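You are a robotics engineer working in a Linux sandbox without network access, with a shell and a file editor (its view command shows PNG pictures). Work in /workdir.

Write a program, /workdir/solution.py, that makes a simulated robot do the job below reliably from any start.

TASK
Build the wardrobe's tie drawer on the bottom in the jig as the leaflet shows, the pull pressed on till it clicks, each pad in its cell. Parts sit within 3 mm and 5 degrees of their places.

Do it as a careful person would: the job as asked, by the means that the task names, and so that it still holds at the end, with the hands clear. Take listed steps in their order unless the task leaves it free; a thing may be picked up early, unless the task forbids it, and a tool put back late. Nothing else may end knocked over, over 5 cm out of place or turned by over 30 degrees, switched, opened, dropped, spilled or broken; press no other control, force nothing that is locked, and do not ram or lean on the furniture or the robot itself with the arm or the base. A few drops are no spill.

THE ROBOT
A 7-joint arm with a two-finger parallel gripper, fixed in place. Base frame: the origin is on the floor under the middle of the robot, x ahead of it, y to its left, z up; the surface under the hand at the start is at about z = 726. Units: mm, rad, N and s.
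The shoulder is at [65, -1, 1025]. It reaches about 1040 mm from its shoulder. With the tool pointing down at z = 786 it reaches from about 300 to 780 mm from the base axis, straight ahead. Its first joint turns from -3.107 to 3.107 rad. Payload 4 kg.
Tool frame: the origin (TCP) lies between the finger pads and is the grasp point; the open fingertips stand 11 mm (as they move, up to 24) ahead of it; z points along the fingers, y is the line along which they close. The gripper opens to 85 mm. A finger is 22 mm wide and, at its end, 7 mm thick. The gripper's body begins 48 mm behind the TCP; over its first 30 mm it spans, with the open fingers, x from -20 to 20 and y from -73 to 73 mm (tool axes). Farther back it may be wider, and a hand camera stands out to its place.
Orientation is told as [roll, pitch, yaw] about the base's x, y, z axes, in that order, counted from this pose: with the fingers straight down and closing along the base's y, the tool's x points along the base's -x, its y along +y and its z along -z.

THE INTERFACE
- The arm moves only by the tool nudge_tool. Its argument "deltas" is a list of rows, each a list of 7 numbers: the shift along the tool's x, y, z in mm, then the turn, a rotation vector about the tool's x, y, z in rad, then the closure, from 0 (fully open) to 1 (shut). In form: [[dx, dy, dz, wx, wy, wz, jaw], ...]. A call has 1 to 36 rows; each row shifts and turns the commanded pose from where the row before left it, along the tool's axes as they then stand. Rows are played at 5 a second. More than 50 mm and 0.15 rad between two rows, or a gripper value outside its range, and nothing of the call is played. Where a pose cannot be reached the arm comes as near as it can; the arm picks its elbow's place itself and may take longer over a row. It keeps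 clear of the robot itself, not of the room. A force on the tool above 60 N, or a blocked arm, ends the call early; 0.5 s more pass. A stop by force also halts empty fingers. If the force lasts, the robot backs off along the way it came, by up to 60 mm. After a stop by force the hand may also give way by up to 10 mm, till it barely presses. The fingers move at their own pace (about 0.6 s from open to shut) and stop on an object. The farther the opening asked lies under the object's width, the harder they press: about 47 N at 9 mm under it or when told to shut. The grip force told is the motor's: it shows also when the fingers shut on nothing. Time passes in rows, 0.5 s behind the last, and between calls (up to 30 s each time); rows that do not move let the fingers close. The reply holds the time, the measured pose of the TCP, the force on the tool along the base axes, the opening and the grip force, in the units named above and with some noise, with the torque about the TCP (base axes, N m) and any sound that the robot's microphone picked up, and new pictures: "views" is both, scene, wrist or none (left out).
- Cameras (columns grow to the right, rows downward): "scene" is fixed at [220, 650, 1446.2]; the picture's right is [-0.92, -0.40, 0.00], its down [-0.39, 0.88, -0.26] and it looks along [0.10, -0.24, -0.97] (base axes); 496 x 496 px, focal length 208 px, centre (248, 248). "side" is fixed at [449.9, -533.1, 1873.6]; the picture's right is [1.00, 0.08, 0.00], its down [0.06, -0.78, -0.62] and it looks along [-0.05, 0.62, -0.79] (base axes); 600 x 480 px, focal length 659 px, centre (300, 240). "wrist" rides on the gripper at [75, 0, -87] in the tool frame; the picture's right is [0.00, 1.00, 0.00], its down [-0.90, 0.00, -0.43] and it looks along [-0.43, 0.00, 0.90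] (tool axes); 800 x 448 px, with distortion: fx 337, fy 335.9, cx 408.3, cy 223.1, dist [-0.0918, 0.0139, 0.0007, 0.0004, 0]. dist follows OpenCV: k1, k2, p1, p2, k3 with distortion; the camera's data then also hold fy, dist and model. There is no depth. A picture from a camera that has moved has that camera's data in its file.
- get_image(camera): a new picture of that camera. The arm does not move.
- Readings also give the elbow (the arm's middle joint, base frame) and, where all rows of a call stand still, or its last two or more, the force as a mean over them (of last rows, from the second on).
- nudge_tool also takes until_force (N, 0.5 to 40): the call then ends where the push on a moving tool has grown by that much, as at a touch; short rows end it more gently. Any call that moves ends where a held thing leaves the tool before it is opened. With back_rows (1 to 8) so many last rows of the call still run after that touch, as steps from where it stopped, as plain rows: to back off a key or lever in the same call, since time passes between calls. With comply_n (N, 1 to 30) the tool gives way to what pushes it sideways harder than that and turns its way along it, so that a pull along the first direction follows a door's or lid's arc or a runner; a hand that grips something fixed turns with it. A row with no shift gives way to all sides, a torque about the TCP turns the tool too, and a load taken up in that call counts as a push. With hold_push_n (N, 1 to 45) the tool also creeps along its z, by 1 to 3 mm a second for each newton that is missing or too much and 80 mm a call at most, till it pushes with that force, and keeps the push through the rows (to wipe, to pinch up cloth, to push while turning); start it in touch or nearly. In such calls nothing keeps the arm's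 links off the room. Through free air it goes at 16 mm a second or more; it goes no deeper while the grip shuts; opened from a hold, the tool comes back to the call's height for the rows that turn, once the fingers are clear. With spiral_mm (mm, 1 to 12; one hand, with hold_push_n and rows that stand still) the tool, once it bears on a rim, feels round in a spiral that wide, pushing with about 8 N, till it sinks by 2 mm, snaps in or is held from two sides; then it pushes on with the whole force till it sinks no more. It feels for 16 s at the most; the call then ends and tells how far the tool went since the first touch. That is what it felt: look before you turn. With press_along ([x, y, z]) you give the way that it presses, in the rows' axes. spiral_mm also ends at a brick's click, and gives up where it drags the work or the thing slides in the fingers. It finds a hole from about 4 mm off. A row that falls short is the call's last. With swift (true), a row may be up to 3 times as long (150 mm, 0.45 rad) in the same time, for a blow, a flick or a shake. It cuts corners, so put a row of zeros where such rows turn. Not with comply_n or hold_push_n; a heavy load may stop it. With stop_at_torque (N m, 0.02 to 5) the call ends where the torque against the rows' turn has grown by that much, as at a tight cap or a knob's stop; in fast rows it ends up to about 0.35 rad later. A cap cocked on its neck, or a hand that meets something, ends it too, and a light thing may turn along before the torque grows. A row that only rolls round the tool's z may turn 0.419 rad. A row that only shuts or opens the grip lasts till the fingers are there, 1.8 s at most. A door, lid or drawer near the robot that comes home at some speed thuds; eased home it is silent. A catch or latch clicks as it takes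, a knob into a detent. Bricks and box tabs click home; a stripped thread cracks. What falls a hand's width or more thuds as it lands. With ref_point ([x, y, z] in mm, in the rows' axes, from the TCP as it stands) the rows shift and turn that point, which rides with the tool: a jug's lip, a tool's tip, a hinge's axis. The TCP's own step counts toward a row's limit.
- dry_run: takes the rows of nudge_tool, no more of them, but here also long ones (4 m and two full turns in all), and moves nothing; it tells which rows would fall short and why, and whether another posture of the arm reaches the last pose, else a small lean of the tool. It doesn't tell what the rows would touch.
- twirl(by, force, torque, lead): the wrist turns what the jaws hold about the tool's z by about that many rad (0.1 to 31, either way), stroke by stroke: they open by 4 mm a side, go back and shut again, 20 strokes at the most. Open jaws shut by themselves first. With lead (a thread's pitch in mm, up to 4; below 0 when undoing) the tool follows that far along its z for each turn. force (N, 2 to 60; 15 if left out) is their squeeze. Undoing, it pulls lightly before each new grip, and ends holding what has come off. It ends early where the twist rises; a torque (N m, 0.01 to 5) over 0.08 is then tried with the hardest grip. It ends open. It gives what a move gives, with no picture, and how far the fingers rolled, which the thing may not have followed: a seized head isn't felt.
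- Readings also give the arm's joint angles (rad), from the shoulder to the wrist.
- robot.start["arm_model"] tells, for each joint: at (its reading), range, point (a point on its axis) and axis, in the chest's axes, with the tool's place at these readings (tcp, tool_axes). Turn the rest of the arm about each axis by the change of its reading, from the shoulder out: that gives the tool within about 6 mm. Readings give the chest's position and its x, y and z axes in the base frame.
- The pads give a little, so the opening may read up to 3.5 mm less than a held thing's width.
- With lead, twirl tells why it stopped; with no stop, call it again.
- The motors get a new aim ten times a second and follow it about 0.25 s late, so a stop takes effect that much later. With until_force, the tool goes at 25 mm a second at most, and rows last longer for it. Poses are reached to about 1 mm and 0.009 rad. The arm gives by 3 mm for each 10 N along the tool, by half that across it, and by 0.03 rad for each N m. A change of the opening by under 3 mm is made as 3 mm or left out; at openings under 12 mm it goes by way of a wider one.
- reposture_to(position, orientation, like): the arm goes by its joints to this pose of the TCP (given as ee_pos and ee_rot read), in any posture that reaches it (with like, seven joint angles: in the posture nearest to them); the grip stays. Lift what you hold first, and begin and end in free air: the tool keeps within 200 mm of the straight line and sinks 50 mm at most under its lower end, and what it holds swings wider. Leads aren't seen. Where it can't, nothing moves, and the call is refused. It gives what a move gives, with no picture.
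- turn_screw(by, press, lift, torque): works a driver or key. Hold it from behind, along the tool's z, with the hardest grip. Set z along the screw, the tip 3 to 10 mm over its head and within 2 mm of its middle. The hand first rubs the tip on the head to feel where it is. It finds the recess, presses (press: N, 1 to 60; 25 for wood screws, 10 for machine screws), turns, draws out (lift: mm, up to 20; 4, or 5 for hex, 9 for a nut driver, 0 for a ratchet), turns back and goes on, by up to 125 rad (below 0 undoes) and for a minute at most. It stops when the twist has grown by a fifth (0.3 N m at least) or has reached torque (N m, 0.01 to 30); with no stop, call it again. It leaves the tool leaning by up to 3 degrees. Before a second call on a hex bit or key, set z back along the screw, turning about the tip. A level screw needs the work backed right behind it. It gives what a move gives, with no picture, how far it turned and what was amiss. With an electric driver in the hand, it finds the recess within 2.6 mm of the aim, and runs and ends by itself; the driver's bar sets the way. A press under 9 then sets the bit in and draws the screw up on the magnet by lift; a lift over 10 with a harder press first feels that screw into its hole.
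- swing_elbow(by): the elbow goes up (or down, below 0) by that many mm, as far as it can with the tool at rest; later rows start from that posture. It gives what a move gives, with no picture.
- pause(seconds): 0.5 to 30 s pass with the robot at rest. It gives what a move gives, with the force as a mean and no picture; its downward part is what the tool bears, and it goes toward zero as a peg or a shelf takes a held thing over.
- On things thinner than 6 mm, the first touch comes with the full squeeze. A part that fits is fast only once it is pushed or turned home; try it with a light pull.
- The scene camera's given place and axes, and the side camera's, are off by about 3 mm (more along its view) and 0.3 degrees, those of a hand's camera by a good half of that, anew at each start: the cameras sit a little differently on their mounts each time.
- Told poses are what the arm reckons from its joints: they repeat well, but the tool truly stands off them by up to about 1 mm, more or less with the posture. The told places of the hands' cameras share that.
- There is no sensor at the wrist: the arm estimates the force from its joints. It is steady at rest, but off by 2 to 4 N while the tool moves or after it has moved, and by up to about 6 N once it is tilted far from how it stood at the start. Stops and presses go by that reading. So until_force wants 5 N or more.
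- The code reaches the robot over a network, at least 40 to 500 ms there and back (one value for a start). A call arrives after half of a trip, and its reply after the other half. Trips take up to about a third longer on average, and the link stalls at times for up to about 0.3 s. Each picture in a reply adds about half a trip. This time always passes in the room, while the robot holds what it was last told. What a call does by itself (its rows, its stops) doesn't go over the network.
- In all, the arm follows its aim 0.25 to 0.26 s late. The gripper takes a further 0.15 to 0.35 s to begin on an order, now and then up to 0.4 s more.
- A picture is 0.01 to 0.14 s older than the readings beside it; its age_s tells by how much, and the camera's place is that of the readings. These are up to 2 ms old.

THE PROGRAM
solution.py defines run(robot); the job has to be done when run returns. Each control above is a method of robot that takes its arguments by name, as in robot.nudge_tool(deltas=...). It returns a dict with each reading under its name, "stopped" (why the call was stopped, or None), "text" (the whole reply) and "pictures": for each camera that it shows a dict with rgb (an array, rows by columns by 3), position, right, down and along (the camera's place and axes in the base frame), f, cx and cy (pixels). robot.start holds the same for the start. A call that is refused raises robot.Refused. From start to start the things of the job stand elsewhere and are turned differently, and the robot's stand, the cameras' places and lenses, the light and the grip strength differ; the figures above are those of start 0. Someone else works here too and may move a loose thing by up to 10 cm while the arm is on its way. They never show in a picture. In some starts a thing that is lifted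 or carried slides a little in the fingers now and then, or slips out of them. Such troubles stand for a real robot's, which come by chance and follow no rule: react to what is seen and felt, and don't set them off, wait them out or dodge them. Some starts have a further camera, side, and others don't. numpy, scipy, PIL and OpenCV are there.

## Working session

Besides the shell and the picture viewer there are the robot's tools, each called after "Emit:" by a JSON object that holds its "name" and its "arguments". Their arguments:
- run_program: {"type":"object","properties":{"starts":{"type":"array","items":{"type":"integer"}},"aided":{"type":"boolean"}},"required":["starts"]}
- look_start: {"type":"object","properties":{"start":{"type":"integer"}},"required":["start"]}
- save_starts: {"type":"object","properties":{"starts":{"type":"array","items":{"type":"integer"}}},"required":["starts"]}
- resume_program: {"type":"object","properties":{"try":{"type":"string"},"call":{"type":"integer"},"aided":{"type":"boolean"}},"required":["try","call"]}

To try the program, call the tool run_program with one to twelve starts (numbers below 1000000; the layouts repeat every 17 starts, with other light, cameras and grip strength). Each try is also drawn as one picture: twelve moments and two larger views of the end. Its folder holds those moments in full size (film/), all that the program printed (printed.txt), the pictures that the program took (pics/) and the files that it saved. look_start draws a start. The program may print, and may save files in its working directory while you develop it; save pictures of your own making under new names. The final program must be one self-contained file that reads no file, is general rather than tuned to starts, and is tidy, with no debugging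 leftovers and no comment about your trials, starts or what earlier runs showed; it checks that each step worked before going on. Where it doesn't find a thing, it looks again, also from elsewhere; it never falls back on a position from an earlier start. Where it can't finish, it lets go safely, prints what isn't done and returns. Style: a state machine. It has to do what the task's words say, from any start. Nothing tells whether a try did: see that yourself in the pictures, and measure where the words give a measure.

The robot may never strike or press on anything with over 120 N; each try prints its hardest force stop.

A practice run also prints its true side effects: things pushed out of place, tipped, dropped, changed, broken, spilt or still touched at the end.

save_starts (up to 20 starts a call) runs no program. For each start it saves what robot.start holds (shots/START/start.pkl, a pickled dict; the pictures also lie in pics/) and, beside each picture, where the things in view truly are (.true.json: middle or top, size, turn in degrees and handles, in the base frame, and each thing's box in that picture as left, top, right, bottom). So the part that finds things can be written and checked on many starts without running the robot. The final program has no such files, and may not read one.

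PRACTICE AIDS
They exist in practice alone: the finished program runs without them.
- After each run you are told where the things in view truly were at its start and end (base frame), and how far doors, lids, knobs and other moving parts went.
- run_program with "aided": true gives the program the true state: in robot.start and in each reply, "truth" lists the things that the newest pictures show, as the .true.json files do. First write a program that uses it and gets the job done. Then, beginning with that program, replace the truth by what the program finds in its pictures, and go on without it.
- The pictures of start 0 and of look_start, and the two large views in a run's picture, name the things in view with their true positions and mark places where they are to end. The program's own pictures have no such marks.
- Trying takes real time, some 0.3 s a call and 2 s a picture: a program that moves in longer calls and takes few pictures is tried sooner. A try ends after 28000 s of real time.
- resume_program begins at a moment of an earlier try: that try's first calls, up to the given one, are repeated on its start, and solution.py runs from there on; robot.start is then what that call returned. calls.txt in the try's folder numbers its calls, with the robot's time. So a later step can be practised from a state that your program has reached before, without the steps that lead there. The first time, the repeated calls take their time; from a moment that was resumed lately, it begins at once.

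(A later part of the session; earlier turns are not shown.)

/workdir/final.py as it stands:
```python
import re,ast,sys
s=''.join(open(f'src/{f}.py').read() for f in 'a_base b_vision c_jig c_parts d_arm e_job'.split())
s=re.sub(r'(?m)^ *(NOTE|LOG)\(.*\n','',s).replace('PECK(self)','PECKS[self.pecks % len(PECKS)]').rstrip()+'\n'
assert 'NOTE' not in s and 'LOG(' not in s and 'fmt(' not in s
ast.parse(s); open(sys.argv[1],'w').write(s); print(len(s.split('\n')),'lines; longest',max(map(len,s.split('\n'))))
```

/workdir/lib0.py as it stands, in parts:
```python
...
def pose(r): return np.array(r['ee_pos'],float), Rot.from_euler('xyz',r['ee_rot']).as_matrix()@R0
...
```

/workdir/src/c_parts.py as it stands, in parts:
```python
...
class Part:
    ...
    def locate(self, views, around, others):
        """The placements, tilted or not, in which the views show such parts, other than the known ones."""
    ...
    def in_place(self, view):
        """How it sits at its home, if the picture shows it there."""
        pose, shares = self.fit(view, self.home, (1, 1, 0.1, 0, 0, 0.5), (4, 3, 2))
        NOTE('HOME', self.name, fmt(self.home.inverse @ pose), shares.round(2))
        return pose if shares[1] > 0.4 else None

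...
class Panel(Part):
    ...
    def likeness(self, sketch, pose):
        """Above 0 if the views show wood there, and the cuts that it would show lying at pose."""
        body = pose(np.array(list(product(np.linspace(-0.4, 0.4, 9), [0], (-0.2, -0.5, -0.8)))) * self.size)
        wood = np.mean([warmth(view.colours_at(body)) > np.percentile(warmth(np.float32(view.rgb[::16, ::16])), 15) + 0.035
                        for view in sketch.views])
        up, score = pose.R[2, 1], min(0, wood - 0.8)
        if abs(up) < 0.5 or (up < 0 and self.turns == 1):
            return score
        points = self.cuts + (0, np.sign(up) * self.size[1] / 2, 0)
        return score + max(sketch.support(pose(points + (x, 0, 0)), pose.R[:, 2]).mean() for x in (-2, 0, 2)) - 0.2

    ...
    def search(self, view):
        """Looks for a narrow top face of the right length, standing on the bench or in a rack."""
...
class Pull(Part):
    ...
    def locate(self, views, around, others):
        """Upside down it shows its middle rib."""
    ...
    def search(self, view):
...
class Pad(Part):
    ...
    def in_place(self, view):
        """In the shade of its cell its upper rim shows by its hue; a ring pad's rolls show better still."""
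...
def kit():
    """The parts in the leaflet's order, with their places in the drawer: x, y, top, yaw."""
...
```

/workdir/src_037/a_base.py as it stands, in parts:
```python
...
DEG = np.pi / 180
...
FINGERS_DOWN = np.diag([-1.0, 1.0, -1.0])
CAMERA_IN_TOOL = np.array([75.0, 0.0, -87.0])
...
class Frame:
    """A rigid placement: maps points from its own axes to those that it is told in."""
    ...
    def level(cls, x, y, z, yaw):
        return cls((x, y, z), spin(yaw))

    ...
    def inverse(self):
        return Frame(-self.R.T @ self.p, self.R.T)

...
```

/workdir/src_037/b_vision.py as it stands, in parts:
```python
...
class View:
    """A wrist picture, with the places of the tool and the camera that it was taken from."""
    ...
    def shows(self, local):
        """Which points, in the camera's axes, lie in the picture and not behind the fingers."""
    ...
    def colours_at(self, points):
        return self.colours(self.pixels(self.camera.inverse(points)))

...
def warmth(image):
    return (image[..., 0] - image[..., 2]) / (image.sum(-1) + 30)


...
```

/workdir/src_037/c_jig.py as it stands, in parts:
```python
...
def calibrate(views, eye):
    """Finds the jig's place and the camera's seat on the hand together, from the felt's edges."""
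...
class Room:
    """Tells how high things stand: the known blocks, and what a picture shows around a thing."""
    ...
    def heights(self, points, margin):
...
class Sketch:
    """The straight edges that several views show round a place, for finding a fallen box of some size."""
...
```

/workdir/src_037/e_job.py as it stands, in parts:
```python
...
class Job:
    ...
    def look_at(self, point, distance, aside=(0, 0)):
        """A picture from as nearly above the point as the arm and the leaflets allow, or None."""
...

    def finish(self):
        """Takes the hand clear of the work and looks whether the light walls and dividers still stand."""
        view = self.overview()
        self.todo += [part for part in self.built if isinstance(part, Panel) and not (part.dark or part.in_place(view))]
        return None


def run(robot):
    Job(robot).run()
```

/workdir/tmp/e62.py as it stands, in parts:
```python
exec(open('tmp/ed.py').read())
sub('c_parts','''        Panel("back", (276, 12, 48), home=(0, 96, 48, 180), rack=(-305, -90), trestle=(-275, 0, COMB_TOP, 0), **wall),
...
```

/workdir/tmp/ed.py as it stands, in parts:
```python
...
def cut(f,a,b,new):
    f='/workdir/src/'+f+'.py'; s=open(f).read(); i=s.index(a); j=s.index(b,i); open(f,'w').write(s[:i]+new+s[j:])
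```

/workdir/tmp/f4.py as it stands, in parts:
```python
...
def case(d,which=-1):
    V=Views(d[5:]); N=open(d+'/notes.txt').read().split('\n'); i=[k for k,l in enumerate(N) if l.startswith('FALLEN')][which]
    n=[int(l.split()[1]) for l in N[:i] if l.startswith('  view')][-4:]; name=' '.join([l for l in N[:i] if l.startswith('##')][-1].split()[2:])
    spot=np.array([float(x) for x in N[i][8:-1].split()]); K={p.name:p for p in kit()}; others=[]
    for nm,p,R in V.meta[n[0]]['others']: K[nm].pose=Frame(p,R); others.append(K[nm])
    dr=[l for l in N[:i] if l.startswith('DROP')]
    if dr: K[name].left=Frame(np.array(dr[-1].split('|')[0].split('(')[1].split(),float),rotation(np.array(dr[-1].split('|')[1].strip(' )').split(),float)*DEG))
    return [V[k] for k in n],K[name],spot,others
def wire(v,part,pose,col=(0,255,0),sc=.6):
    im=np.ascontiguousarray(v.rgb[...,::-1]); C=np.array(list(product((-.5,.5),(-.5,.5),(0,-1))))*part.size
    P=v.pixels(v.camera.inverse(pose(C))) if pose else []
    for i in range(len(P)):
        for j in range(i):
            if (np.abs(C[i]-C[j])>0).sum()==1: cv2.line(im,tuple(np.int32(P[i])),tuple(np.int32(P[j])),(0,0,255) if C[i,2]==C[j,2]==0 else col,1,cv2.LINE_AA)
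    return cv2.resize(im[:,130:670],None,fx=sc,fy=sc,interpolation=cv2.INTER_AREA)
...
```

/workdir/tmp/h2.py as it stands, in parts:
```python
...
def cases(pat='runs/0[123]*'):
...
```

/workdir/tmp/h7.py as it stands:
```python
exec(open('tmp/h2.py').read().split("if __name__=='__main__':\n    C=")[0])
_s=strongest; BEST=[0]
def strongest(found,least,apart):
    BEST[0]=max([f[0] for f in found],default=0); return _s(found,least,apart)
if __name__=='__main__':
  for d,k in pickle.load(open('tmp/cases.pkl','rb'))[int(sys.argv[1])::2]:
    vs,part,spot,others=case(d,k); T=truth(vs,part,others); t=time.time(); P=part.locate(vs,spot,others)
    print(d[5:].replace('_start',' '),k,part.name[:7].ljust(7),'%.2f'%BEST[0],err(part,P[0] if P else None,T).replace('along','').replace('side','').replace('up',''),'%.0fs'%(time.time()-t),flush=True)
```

View /workdir/tmp/m.png

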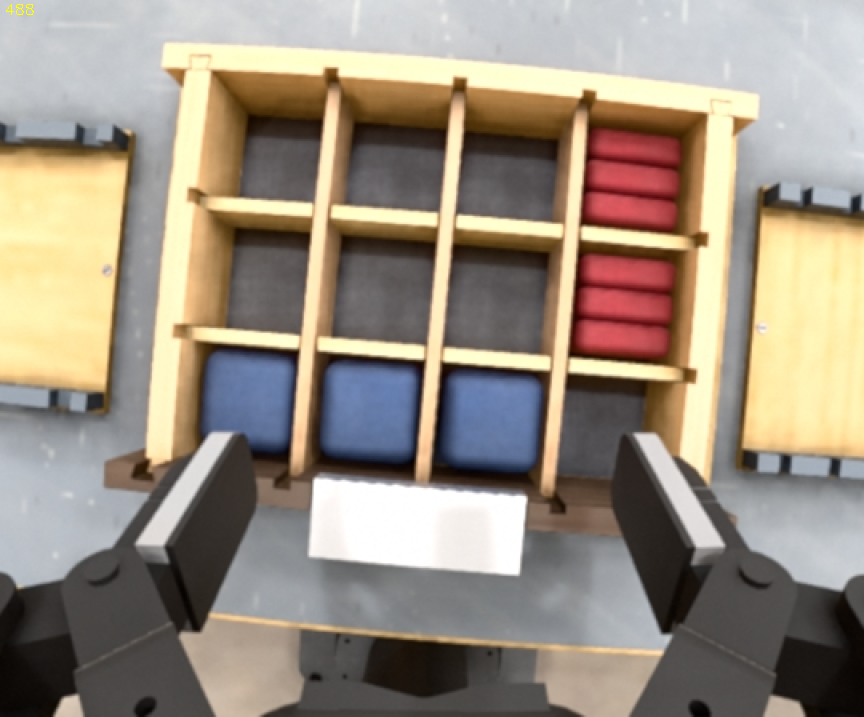

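View /workdir/tmp/m191.png

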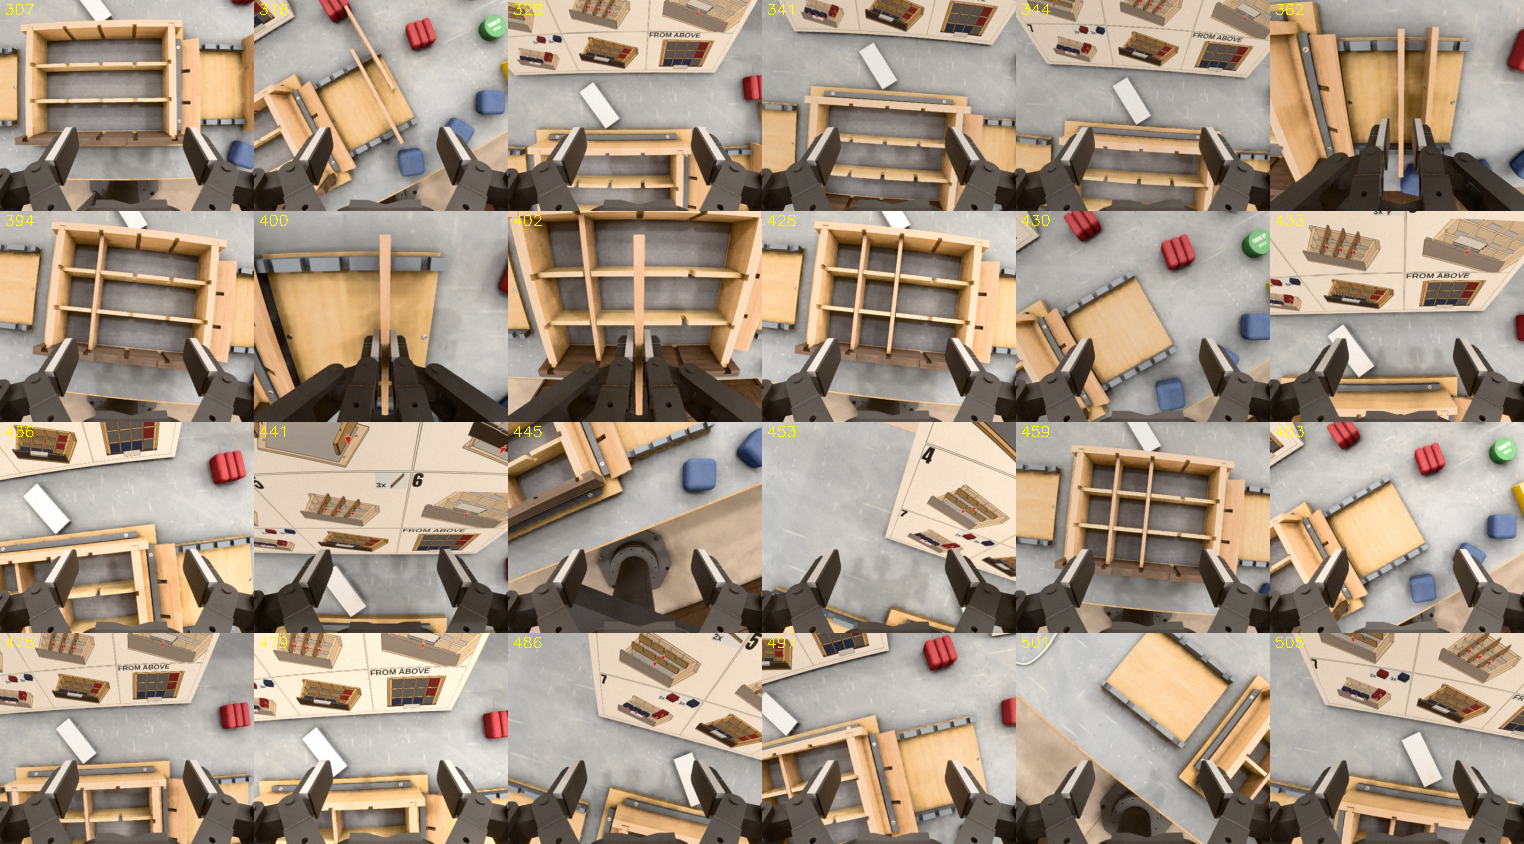

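```bash
cd /workdir && cat > tmp/k1.py <<'E'
exec(open('tmp/h7.py').read().split("if __name__=='__main__':\n  for")[0])
def clean(run,x,y,yaw,cal):
    def load(k):
        j=json.load(open(f'runs/{run}/pics/{k:03d}_wrist.json')); j['rgb']=cv2.imread(f'runs/{run}/pics/{k:03d}_wrist.png')[...,::-1]
        u,_,vt=np.linalg.svd(np.array([j[a] for a in('right','down','along')]).T); return j,u@vt
    eye0=Frame(CAMERA_IN_TOOL,FINGERS_DOWN.T@load(0)[1]); S=[Frame.level(x,y,741,yaw*DEG),eye0]
    def view(k):
        j,R=load(k); return View(j,S[0].inverse@Frame(j['position'],R)@eye0.inverse,S[1],85)
    jig,eye,share=calibrate([view(k) for k in cal],eye0); S[:]=S[0]@jig,eye; print('cal',fmt(jig),share)
    return view
if __name__=='__main__':
    print(sorted(glob.glob('runs/037_start194/pics/0[01]*wrist.png')))
    view=clean('037_start194',396,403,-45,(5,7,8,10,11,13)); VERB[0]=1
    for k in (488,487):
      for p in kit()[:4]: p.in_place(view(k))
    VERB[0]=0
    view=clean('037_start191',361,368,-45,(5,7,8,10,11,13)); K=kit()
    for p in K[:6]: p.pose=p.home
    part=K[6]; others=K[:6]+K[7:9]; ims=[]
    for ks in ((307,308,309,310),(316,317,318,319),(328,329,330,331),(459,460,461,462),(509,510,511,512)):
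        vs=[view(k) for k in ks]; c=vs[0].camera; spot=c.p-c.R[:,2]*c.p[2]/c.R[2,2]
        for half in (340,240):
            Sketch.HALF=half; P=part.locate(vs,spot,others); print(ks,spot.round(),half,'%.2f'%BEST[0],P and fmt(P[0]),P and round(P[0].tilt/DEG),flush=True)
            if half==340: ims.append(np.hstack([wire(v,part,P and P[0],sc=.6) for v in vs]))
    cv2.imwrite('tmp/o.png',np.vstack(ims))
E
python tmp/k1.py
```

```text
['runs/037_start194/pics/000_wrist.png', 'runs/037_start194/pics/004_wrist.png', 'runs/037_start194/pics/005_wrist.png', 'runs/037_start194/pics/007_wrist.png', 'runs/037_start194/pics/008_wrist.png', 'runs/037_start194/pics/009_wrist.png', 'runs/037_start194/pics/011_wrist.png', 'runs/037_start194/pics/012_wrist.png', 'runs/037_start194/pics/013_wrist.png', 'runs/037_start194/pics/015_wrist.png', 'runs/037_start194/pics/016_wrist.png']Traceback (most recent call last):
  File "/workdir/tmp/k1.py", line 13, in <module>
    view=clean('037_start194',396,403,-45,(5,7,8,10,11,13)); VERB[0]=1
  File "/workdir/tmp/k1.py", line 9, in clean
    jig,eye,share=calibrate([view(k) for k in cal],eye0); S[:]=S[0]@jig,eye; print('cal',fmt(jig),share)
                             ~~~~^^^
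  File "/workdir/tmp/k1.py", line 8, in view
    j,R=load(k); return View(j,S[0].inverse@Frame(j['position'],R)@eye0.inverse,S[1],85)
        ~~~~^^^
  File "/workdir/tmp/k1.py", line 4, in load
    j=json.load(open(f'runs/{run}/pics/{k:03d}_wrist.json')); j['rgb']=cv2.imread(f'runs/{run}/pics/{k:03d}_wrist.png')[...,::-1]
                ~~~~^^^^^^^^^^^^^^^^^^^^^^^^^^^^^^^^^^^^^^^
FileNotFoundError: [Errno 2] No such file or directory: 'runs/037_start194/pics/010_wrist.json'
```

View /workdir/tmp/o.png

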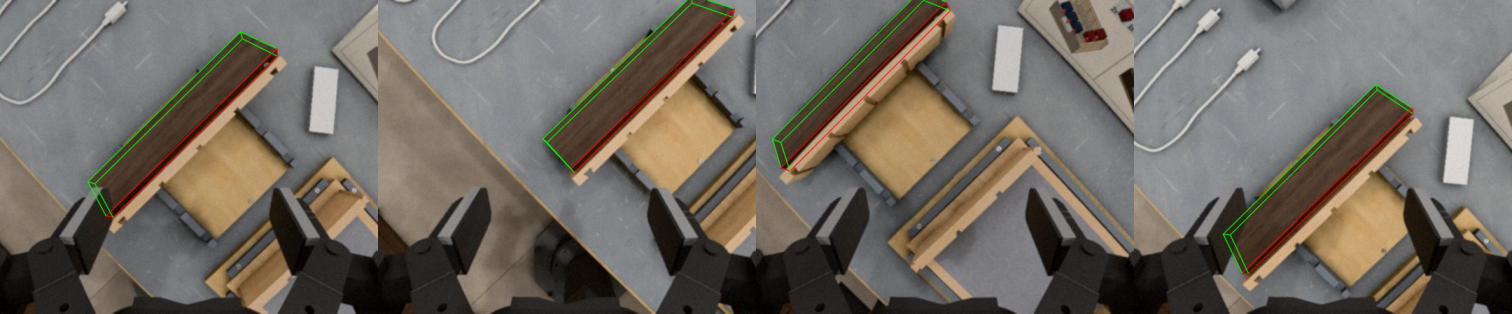

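```bash
cd /workdir && sed -i "s/396,403,-45,(5,7,8,10,11,13)/396,403,-45,(5,7,8,9,11,12)/; /print(sorted(glob/d" tmp/k1.py && rm tmp/o.png && python tmp/k1.py
```

```text
cal (0.64 1.18 -0.27 | 0.00 0.00 0.12) 0.9593220338983051
      HOME left side (0.29 0.13 -0.04 | -0.00 -0.00 -0.34) [0.46 1.  ]
      HOME right side (-0.24 0.98 -0.05 | -0.00 0.00 -0.38) [0.73 0.64]
      HOME front (0.05 1.56 -0.02 | 0.00 -0.00 -0.47) [0.41 0.43]
      HOME back (0.04 0.43 -0.20 | -0.00 -0.00 0.11) [0.6 1. ]
      HOME left side (0.30 1.05 -0.05 | -0.00 -0.00 -0.29) [0.67 1.  ]
      HOME right side (-0.80 -0.26 -0.05 | -0.00 0.00 -0.02) [0.58 0.71]
      HOME front (0.00 0.00 0.00 | 0.00 0.00 0.00) [0. 0.]
      HOME back (0.31 0.10 -0.17 | -0.00 0.00 0.01) [0.6  0.99]
cal (-1.04 0.08 -0.67 | 0.00 0.00 0.12) 0.9970059880239521
(307, 308, 309, 310) [ 52. -39.   0.] 340 2.50 [] []
(307, 308, 309, 310) [ 52. -39.   0.] 240 2.45 [] []
(316, 317, 318, 319) [290. -20.   0.] 340 3.17 (47.63 188.71 49.57 | 37.67 -0.89 -0.24) 38
(316, 317, 318, 319) [290. -20.   0.] 240 3.73 (47.67 187.99 49.99 | 40.02 -0.70 -0.15) 40
(328, 329, 330, 331) [ 53. 173.   0.] 340 2.87 (9.29 119.03 45.19 | -0.77 -1.58 179.91) 1
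(328, 329, 330, 331) [ 53. 173.   0.] 240 3.56 (9.48 119.41 41.61 | 2.38 -1.48 -0.07) 3
(459, 460, 461, 462) [  3. -22.   0.] 340 2.81 (0.12 -7.40 35.48 | 0.11 -0.04 -90.09) 0
(459, 460, 461, 462) [  3. -22.   0.] 240 3.22 (-0.47 -4.44 32.28 | -1.10 1.35 -90.15) 2
(509, 510, 511, 512) [  3. -22.   0.] 340 2.95 (0.09 -8.80 35.44 | -0.02 0.11 -90.02) 0
(509, 510, 511, 512) [  3. -22.   0.] 240 3.09 (-0.70 -6.57 33.56 | 0.03 -0.67 89.93) 1
```

View /workdir/tmp/o.png

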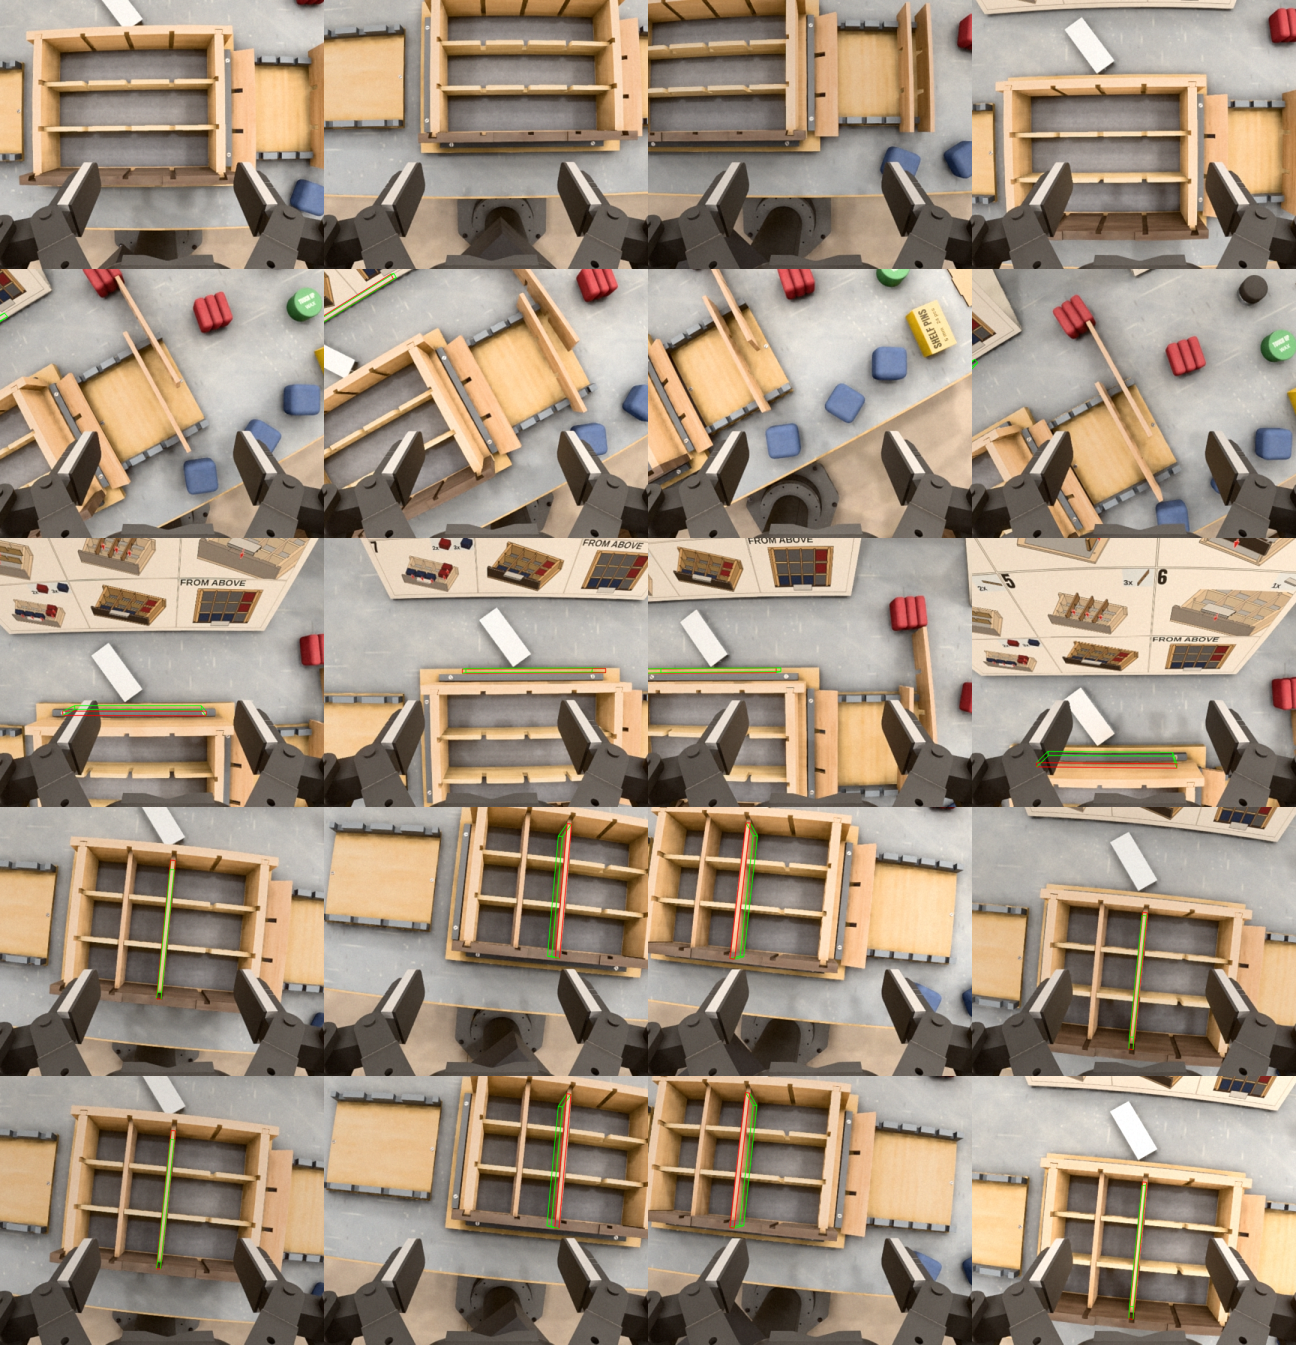

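```bash
cd /workdir && cat > tmp/k2.py <<'E'
exec(open('tmp/k1.py').read().split("if __name__=='__main__':\n    view=clean")[0])
ALL=[]
def strongest(found,least,apart):
    ALL[:]=sorted(found,key=lambda f:-f[0]); return _s(found,least,apart)
def cues(part,pose,vs,others):
    room=Room([o.block for o in others])
    body=pose(np.array(list(product(np.linspace(-0.4,0.4,9),[0],(-0.2,-0.5,-0.8))))*part.size); W=[]
    for v in vs:
        s=v.shows(v.camera.inverse(body)); w=warmth(v.colours_at(body))>np.percentile(warmth(np.float32(v.rgb[::16,::16])),15)+0.035
        W.append('%.1f/%d'%(w[s].mean() if s.any() else -1,s.sum()))
    pts=pose(np.array(list(product(np.linspace(-.5,.5,41),(-.5,0,.5),(0,-1))))*part.size)
    return ' '.join(W)+' afloat %.0f'%(pts[:,2]-room.heights(pts,3)).min()
if __name__=='__main__':
  if sys.argv[1]=='x':
    view=clean('037_start191',361,368,-45,(5,7,8,10,11,13)); K=kit()
    for p in K[:6]: p.pose=p.home
    part=K[6]; 
    for ks,n in (((307,308,309,310),0),((316,317,318,319),0),((328,329,330,331),0),((459,460,461,462),1),((463,464,465,466),1),((475,476,477,478),1),((509,510,511,512),1)):
        if n:
            for p in K[7:9]: p.pose=kit()[K.index(p)-1].home
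        others=K[:6]+K[7:9]
        vs=[view(k) for k in ks]; c=vs[0].camera; spot=c.p-c.R[:,2]*c.p[2]/c.R[2,2]; part.locate(vs,spot,others); print(ks,spot.round()); seen=[]
        for s,p in ALL:
            if len(seen)<3 and all(np.linalg.norm((p.p-q)[:2])>45 for q in seen):
                seen.append(p.p); print('   %.2f'%s,p(part.middle).round(),round(p.tilt/DEG),round(p.yaw/DEG),cues(part,p,vs,others),flush=True)
  else:
    for d,k in pickle.load(open('tmp/cases.pkl','rb'))[::2]+[('runs/032_start177',0),('runs/034_start180',0)]:
        vs,part,spot,others=case(d,k); part.locate(vs,spot,others); s,p=ALL[0]; print(d[5:],k,part.name[:7],'%.2f'%s,cues(part,p,vs,others),flush=True)
E
(OMP_NUM_THREADS=1 python tmp/k2.py x > tmp/r0.txt 2>&1 & OMP_NUM_THREADS=1 python tmp/k2.py y > tmp/r1.txt 2>&1; wait); cat tmp/r0.txt tmp/r1.txt
```

```text
cal (-1.04 0.08 -0.67 | 0.00 0.00 0.12) 0.9970059880239521
(307, 308, 309, 310) [ 52. -39.   0.]
   2.50 [319.   0.   3.] 74 -90 1.0/27 1.0/27 1.0/27 1.0/27 afloat -6
   2.45 [-36. -36.  21.] 15 -180 1.0/27 1.0/27 1.0/27 1.0/13 afloat -43
   2.31 [-136.  -12.   29.] 38 -90 1.0/27 0.7/27 1.0/27 1.0/19 afloat -18
(316, 317, 318, 319) [290. -20.   0.]
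   3.17 [ 48. 200.  35.] 38 -1 1.0/22 1.0/27 1.0/4 0.0/22 afloat 39
   2.79 [169.  -6.  11.] 58 90 1.0/18 1.0/27 0.7/27 1.0/4 afloat -3
   2.59 [106. 213.  16.] 32 -180 1.0/27 1.0/21 1.0/17 0.0/27 afloat 8
(328, 329, 330, 331) [ 53. 173.   0.]
   2.87 [  9. 119.  27.] 1 180 0.3/21 1.0/27 1.0/27 0.3/21 afloat 8
   2.61 [324.  91.  12.] 32 90 1.0/18 1.0/19 1.0/21 1.0/6 afloat -5
   1.93 [ 49. 105.  38.] 95 0 0.7/27 1.0/27 1.0/27 1.0/27 afloat -16
(459, 460, 461, 462) [  3. -22.   0.]
   2.56 [168.  -5.   3.] 78 -90 1.0/22 1.0/27 1.0/27 1.0/11 afloat -4
   2.31 [41. 36. 21.] 12 -180 1.0/27 1.0/27 1.0/27 0.9/27 afloat -46
   2.27 [-39.  35.  24.] 14 1 1.0/27 1.0/27 1.0/27 1.0/27 afloat -40
(463, 464, 465, 466) [304. -19.   0.]
   2.94 [ 58. 201.  33.] 38 -1 1.0/22 1.0/27 1.0/4 0.0/22 afloat 37
   2.83 [169.  -5.  11.] 61 90 1.0/13 1.0/27 0.7/27 1.0/1 afloat -3
   2.66 [ 90. 214.  15.] 148 179 1.0/27 1.0/27 1.0/13 0.0/27 afloat 1
(475, 476, 477, 478) [ 85. 173.   0.]
   2.70 [16. 87. 38.] 8 0 1.0/16 1.0/24 1.0/26 1.0/13 afloat -30
   2.08 [ 60. 104.  11.] 85 -180 0.7/24 1.0/27 1.0/27 0.7/24 afloat -42
   1.59 [-20. 114.   9.] 160 180 0.4/13 0.3/27 0.7/27 0.7/12 afloat -28
(509, 510, 511, 512) [  3. -22.   0.]
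   2.76 [168.  -5.   1.] 74 -90 1.0/22 1.0/27 1.0/27 1.0/11 afloat -7
   2.40 [40. 35. 21.] 13 -180 1.0/27 1.0/27 1.0/27 0.9/27 afloat -46
   2.31 [-39.  35.  23.] 14 1 1.0/27 1.0/27 1.0/27 1.0/27 afloat -41
017_start55 0 left sh 3.59 1.0/27 1.0/27 1.0/27 1.0/27 afloat -9
020_start57 0 far lon 3.84 1.0/27 1.0/27 1.0/27 1.0/21 afloat 0
020_start59 0 front 3.67 1.0/27 1.0/27 1.0/27 1.0/27 afloat -9
020_start61 0 back 4.19 1.0/27 1.0/25 1.0/25 1.0/20 afloat -0
020_start63 0 far lon 4.67 1.0/27 1.0/27 1.0/27 1.0/21 afloat -0
020_start65 0 left si 4.46 1.0/27 1.0/27 1.0/27 1.0/27 afloat -40
020_start67 0 left sh 3.75 1.0/27 1.0/27 1.0/27 1.0/27 afloat -25
021_start69 1 near lo 4.55 1.0/27 1.0/27 1.0/27 1.0/27 afloat -48
021_start70 0 back 3.21 1.0/27 1.0/27 1.0/27 1.0/18 afloat -1
021_start71 1 right s 4.04 1.0/27 1.0/27 1.0/27 1.0/27 afloat -0
021_start73 0 far lon 4.67 1.0/23 1.0/27 1.0/27 1.0/23 afloat 0
021_start74 0 back 3.88 1.0/24 1.0/26 1.0/26 1.0/18 afloat 0
021_start75 1 left sh 4.38 1.0/27 1.0/27 1.0/27 1.0/27 afloat -24
021_start76 1 left si 3.30 1.0/27 1.0/27 1.0/27 1.0/27 afloat -1
021_start78 0 back 3.47 0.6/25 0.0/27 0.0/27 0.6/20 afloat -1
021_start79 0 far lon 4.75 1.0/27 1.0/27 1.0/27 1.0/27 afloat -48
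022_start80 0 near lo 4.60 1.0/27 1.0/27 1.0/27 1.0/27 afloat -1
022_start87 1 right s 4.04 1.0/27 1.0/27 1.0/27 1.0/27 afloat -1
022_start88 1 right s 3.41 1.0/27 1.0/27 1.0/27 1.0/27 afloat -1
022_start89 0 right s 4.52 1.0/27 1.0/27 1.0/27 1.0/27 afloat 0
023_start90 0 front 3.34 1.0/27 1.0/27 1.0/27 1.0/27 afloat -14
023_start90 2 front 3.71 1.0/27 1.0/27 1.0/27 1.0/26 afloat 0
024_start109 0 left si 3.22 1.0/27 1.0/27 1.0/27 1.0/27 afloat -7
027_start123 1 left si 4.10 1.0/27 1.0/27 1.0/27 1.0/27 afloat -38
027_start123 6 left si 3.95 1.0/27 1.0/27 1.0/27 1.0/27 afloat -27
028_start121 1 front 3.08 1.0/27 1.0/25 1.0/26 1.0/27 afloat 28
032_start177 0 front 3.34 1.0/27 1.0/26 1.0/27 1.0/27 afloat -1
034_start180 0 front 2.46 1.0/27 1.0/27 1.0/27 1.0/27 afloat -14
```

```bash
cd /workdir && python - <<'E'
import glob,re
for f in sorted(glob.glob('runs/0[23]*/notes.txt')):
    N=open(f).read().split('\n')
    for i,l in enumerate(N):
        if l.startswith('SALVAGE'):
            nm=[x for x in N[:i] if x.startswith('##')][-1][11:]
            if 'pad' in nm or 'cushion' in nm: continue
            w=float(l.split()[2]); ops=[]
            for x in N[i+1:i+10]:
                if x.startswith('##'): break
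                m=re.search(r'op ([\d.]+) ([\d.]+)',x)
                if m and float(m[2])>15: ops.append(float(m[1]))
            if ops and ops[0]>w+1.0: print(f[5:-10],nm,w,ops)
E
```

```text
021_start69 back 12.0 [21.1, 12.1, 12.1]
021_start71 right side 12.0 [18.0, 12.1, 12.1]
021_start73 far long divider 6.0 [9.9, 6.0, 6.0]
021_start77 back 12.0 [17.2, 12.0, 12.0]
021_start78 back 12.0 [19.9, 11.9, 11.9]
021_start79 far long divider 6.0 [8.7, 6.1, 6.1]
022_start87 right side 12.0 [20.7, 11.8, 11.8]
022_start88 right side 12.0 [18.4, 12.0, 12.0]
022_start89 right side 12.0 [19.2, 11.8, 11.8]
023_start94 pull 34.0 [35.2, 34.8, 34.8]
027_start123 left side 12.0 [15.3, 12.3, 12.3]
029_start126 back 12.0 [19.6, 12.1, 12.1]
029_start127 front 12.0 [23.2, 12.8, 12.0]
029_start128 front 12.0 [19.6, 12.0, 12.0]
029_start129 right side 12.0 [18.9, 12.2, 12.2]
029_start129 back 12.0 [19.5, 12.2, 12.2]
029_start130 right side 12.0 [18.9, 11.8, 11.8]
029_start130 back 48.0 [49.2, 49.2, 49.2]
029_start130 back 12.0 [18.1, 11.8, 11.8]
029_start131 left side 12.0 [19.2, 12.0, 12.0]
029_start131 right side 48.0 [49.3, 49.3, 49.3]
029_start131 right side 12.0 [17.9, 12.0, 12.0]
029_start131 front 12.0 [20.0, 12.0, 12.0]
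029_start135 back 12.0 [17.2, 12.0, 12.0]
029_start136 right side 12.0 [19.2, 12.0, 12.0]
029_start136 back 12.0 [18.0, 12.0, 12.0]
029_start136 front 12.0 [19.6, 12.0, 12.0]
029_start136 front 12.0 [20.0, 12.0, 12.0]
030_start139 front 12.0 [21.7, 11.9, 11.9]
030_start139 back 12.0 [19.2, 11.9, 11.9]
030_start145 left side 12.0 [18.9, 12.0, 12.0]
030_start145 right side 12.0 [17.6, 12.0, 12.0]
030_start148 left side 12.0 [19.9, 11.9, 11.9]
030_start148 back 12.0 [22.4, 11.9, 11.9]
032_start172 front 12.0 [19.2, 11.9, 11.9]
032_start174 front 12.0 [23.6, 12.1, 12.1]
032_start175 front 12.0 [24.4, 12.0, 12.0]
032_start178 front 12.0 [22.8, 12.0, 12.0]
032_start184 front 12.0 [23.1, 12.0, 12.0]
035_start180 front 12.0 [22.9, 12.5, 11.9]
```

```bash
cd /workdir && python - <<'E'
exec(open('tmp/ed.py').read())
cut('c_parts','''        wood = np.mean([warmth(view.colours_at(body))''','''        if abs(up) < 0.5''','''        up, score = pose.R[2, 1], 0.0
        for view in sketch.views:
            grey = np.percentile(warmth(np.float32(view.rgb[::16, ::16])), 15)
            wood = warmth(view.colours_at(body))[view.shows(view.camera.inverse(body))] > grey + 0.035
            score = min(score, (wood.sum() + 1) / (len(wood) + 1) - 0.8)
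''')
cut('e_job','''    def finish(self):''','''

def run(robot):''','''    def finish(self):
        """Takes the hand clear of the work and looks whether the light walls and dividers still stand."""
        unseen = [part for part in self.built if isinstance(part, Panel) and not part.dark]
        for x in (0, 80, -80):
            view = self.look_at(np.array([x, -30, 0]), 280)
            unseen = [part for part in unseen if not (view and part.in_place(view))]
            if not unseen:
                break
        self.todo += unseen
        return None
''')
E
sed -n '/def likeness(self, sketch, pose):/,/def takes/p' src/c_parts.py | head -16; (OMP_NUM_THREADS=1 python tmp/k2.py x > tmp/r0.txt 2>&1 & OMP_NUM_THREADS=1 python tmp/h7.py 0 > tmp/r1.txt 2>&1; wait); cat tmp/r0.txt tmp/r1.txt
```

```text
    def likeness(self, sketch, pose):
        """Above 0 if the views show wood there, and the cuts that it would show lying at pose."""
        body = pose(np.array(list(product(np.linspace(-0.4, 0.4, 9), [0], (-0.2, -0.5, -0.8)))) * self.size)
        up, score = pose.R[2, 1], 0.0
        for view in sketch.views:
            grey = np.percentile(warmth(np.float32(view.rgb[::16, ::16])), 15)
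            wood = warmth(view.colours_at(body))[view.shows(view.camera.inverse(body))] > grey + 0.035
            score = min(score, (wood.sum() + 1) / (len(wood) + 1) - 0.8)
        if abs(up) < 0.5 or (up < 0 and self.turns == 1):
            return score
        points = self.cuts + (0, np.sign(up) * self.size[1] / 2, 0)
        return score + max(sketch.support(pose(points + (x, 0, 0)), pose.R[:, 2]).mean() for x in (-2, 0, 2)) - 0.2

    def takes(self):
    def likeness(self, sketch, pose):
        """It is whiter than the bench and the wood."""
cal (-1.04 0.08 -0.67 | 0.00 0.00 0.12) 0.9970059880239521
(307, 308, 309, 310) [ 52. -39.   0.]
   2.50 [319.   0.   3.] 74 -90 1.0/27 1.0/27 1.0/27 1.0/27 afloat -6
   2.45 [-36. -36.  21.] 15 -180 1.0/27 1.0/27 1.0/27 1.0/13 afloat -43
   2.19 [-136.  -12.   29.] 38 -90 1.0/27 0.7/27 1.0/27 1.0/19 afloat -18
(316, 317, 318, 319) [290. -20.   0.]
   2.67 [169.  -6.  11.] 58 -90 1.0/18 1.0/27 0.7/27 1.0/4 afloat -3
   2.60 [ 48. 200.  35.] 38 -1 1.0/22 1.0/27 1.0/4 0.0/22 afloat 39
   2.26 [312.  87.  11.] 14 -89 0.9/27 1.0/22 1.0/22 1.0/27 afloat -39
(328, 329, 330, 331) [ 53. 173.   0.]
   2.61 [324.  91.  12.] 32 90 1.0/18 1.0/19 1.0/21 1.0/6 afloat -5
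   2.58 [-19. 104.  12.] 84 0 0.7/15 1.0/27 1.0/27 0.7/18 afloat -38
   2.47 [ 34. 119.  72.] 1 0 1.0/21 0.9/27 1.0/27 1.0/22 afloat 53
(459, 460, 461, 462) [  3. -22.   0.]
   2.56 [168.  -5.   3.] 78 -90 1.0/22 1.0/27 1.0/27 1.0/11 afloat -4
   2.31 [41. 36. 21.] 12 -180 1.0/27 1.0/27 1.0/27 0.9/27 afloat -46
   2.27 [-39.  35.  24.] 14 1 1.0/27 1.0/27 1.0/27 1.0/27 afloat -40
(463, 464, 465, 466) [304. -19.   0.]
   2.71 [169.  -5.  11.] 61 90 1.0/13 1.0/27 0.7/27 1.0/1 afloat -3
   2.48 [ 44. 205.  29.] 41 0 1.0/20 1.0/27 1.0/3 0.2/20 afloat 34
   2.02 [ 90. 214.  15.] 148 179 1.0/27 1.0/27 1.0/13 0.0/27 afloat 1
(475, 476, 477, 478) [ 85. 173.   0.]
   2.70 [16. 87. 38.] 8 0 1.0/16 1.0/24 1.0/26 1.0/13 afloat -30
   2.00 [ 60. 104.  11.] 85 -180 0.7/24 1.0/27 1.0/27 0.7/24 afloat -42
   1.39 [-20. 114.   9.] 160 180 0.4/13 0.3/27 0.7/27 0.7/12 afloat -28
(509, 510, 511, 512) [  3. -22.   0.]
   2.76 [168.  -5.   1.] 74 -90 1.0/22 1.0/27 1.0/27 1.0/11 afloat -7
   2.40 [40. 35. 21.] 13 -180 1.0/27 1.0/27 1.0/27 0.9/27 afloat -46
   2.31 [-39.  35.  23.] 14 1 1.0/27 1.0/27 1.0/27 1.0/27 afloat -41
017 55 0 left sh 3.59   -0.3   -0.2   -1.9 tilt    0/  0 12s
020 57 0 far lon 3.84    0.4   -0.3    1.0 tilt   13/ 13 12s
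020 59 0 front   3.67    0.3    0.3    0.6 tilt    0/  0 12s
020 61 0 back    4.19   -0.7   -0.9   -0.4 tilt   89/ 90 13s
020 63 0 far lon 4.67   -0.0   -0.0    1.9 tilt   85/ 86 13s
020 65 0 left si 4.46    0.5    0.6    0.3 tilt   90/ 90 12s
020 67 0 left sh 3.75   -0.2   -2.3    0.6 tilt   43/ 50 10s
021 69 1 near lo 4.55   -0.3   -0.7    1.7 tilt   90/ 90 11s
021 70 0 back    3.21    0.3    0.3    0.2 tilt   13/ 13 10s
021 71 1 right s 4.04   -0.7    7.8   -0.2 tilt   89/ 90 8s
021 73 0 far lon 4.67   -0.2    0.5    0.6 tilt   93/ 93 11s
021 74 0 back    3.88   -0.7    1.2    0.4 tilt    0/  0 10s
021 75 1 left sh 4.38   -0.2   -0.2   -1.9 tilt   91/ 90 10s
021 76 1 left si 3.30    0.1   -7.7    1.3 tilt   93/ 90 12s
021 78 0 back    3.19   -0.7   -0.4   -2.0 tilt   95/ 96 11s
021 79 0 far lon 4.75    0.0    0.2    0.2 tilt   88/ 90 11s
022 80 0 near lo 4.60   -0.2    0.4    1.2 tilt   84/ 85 12s
022 87 1 right s 4.04    0.1    6.9   -0.3 tilt   91/ 90 10s
022 88 1 right s 3.41   -6.7    5.9    1.3 tilt   87/ 90 11s
022 89 0 right s 4.52   -0.9   -0.1    1.7 tilt   92/ 90 11s
023 90 0 front   3.34    0.6   -0.2   -1.0 tilt   58/ 58 14s
023 90 2 front   3.71    0.3   -0.3   -0.7 tilt    0/180 13s
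024 109 0 left si 3.22   -0.4    0.7   -0.3 tilt    6/  6 11s
027 123 1 left si 4.10   -0.1    0.3    2.0 tilt   88/ 90 12s
027 123 6 left si 3.95   -0.2    6.4    3.4 tilt   87/ 90 10s
028 121 1 front   3.08   -0.5   -0.4   -0.4 tilt   90/ 90 13s
```

```bash
cd /workdir && OMP_NUM_THREADS=1 python tmp/h7.py 1
```

```text
020 56 0 right s 4.62    0.5    0.2   -1.0 tilt   89/ 90 11s
020 58 0 back    3.80    0.5    0.5   -0.6 tilt    0/  0 10s
020 60 0 left sh 4.71    0.2    0.0    0.7 tilt   90/ 90 10s
020 62 0 near lo 4.74   -0.3    0.3    1.3 tilt   89/ 90 10s
020 64 0 right s 4.44   -0.2    0.3    0.3 tilt   91/ 90 11s
020 66 0 near lo 4.65    1.0   -0.9   -1.0 tilt   83/ 84 11s
021 69 0 back    4.76    1.0    1.3    1.3 tilt   90/ 90 9s
021 69 2 near lo 4.71   -0.9   -1.1    3.0 tilt   91/ 90 10s
021 71 0 right s 4.53   -1.3    0.6    0.3 tilt   89/ 90 9s
021 72 0 back    3.48   -0.2    0.5    0.7 tilt   13/ 12 10s
021 73 1 far lon 4.42    0.1   -0.9   -0.4 tilt   90/ 90 9s
021 75 0 left si 3.30   -0.3    0.4   -0.1 tilt    0/  0 11s
021 76 0 left si 3.97    0.4   -0.3    0.2 tilt   90/ 90 11s
021 77 0 back    3.81   -0.8    0.4    0.7 tilt   72/ 73 10s
021 78 1 back    2.95   -0.6    0.1   -1.3 tilt   90/ 90 10s
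021 79 3 far lon 4.46    0.1    0.6   -0.1 tilt   88/ 90 10s
022 87 0 right s 4.27   -0.7   -0.1   -0.7 tilt   90/ 90 10s
022 88 0 right s 3.31   -0.7   -0.5    1.1 tilt   89/ 90 10s
022 88 2 right s 3.69   -1.1    0.2    0.2 tilt   90/ 90 9s
022 89 1 right s 4.29    0.6    7.0   -0.9 tilt   91/ 90 10s
023 90 1 front   2.82   -1.1    4.2    3.4 tilt  102/139 10s
023 90 3 front   2.32 none 10s
027 123 0 left si 3.85    0.1    2.0    4.7 tilt   50/ 44 11s
027 123 2 left si 3.93   -0.1    6.1    2.7 tilt   90/ 90 10s
028 121 0 front   3.11   -0.4   -0.4   -0.6 tilt   90/ 90 12s
028 121 3 front   3.12   -0.1   -0.4   -0.3 tilt   89/ 90 11s
```

```bash
cd /workdir && python final.py solution.py && cp solution.py final_038.py && rm -rf src_038 && cp -r src src_038 && grep -n -i "open(\|pickle\|truth\|DEV\b\|debug\|trial\|start [0-9]\|sleep" solution.py; grep -n "print(" solution.py; python - <<'E'
import ast,re
s=open('solution.py').read(); t=ast.parse(s)
names=[n.name for n in ast.walk(t) if isinstance(n,(ast.FunctionDef,ast.ClassDef))]+[x.id for n in t.body if isinstance(n,ast.Assign) for tg in n.targets for x in ast.walk(tg) if isinstance(x,ast.Name)]
print('unused:',[n for n in set(names) if len(re.findall(r'\b'+n+r'\b',s))<2 and not n.startswith('__')])
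print([i+1 for i,l in enumerate(s.split('\n')) if len(l)>124])
E
```

```text
1830 lines; longest 126
1239:                print(f"{self.part.name if self.todo else 'drawer'}: {trouble}")
1245:        print("Not done: " + ", ".join(part.name for part in self.todo) if self.todo else "The drawer is built.")
1442:        print("The jig is nowhere to be seen.")
1450:            print("The jig cannot be measured.")
unused: []
[482, 502, 1692, 1793]
```

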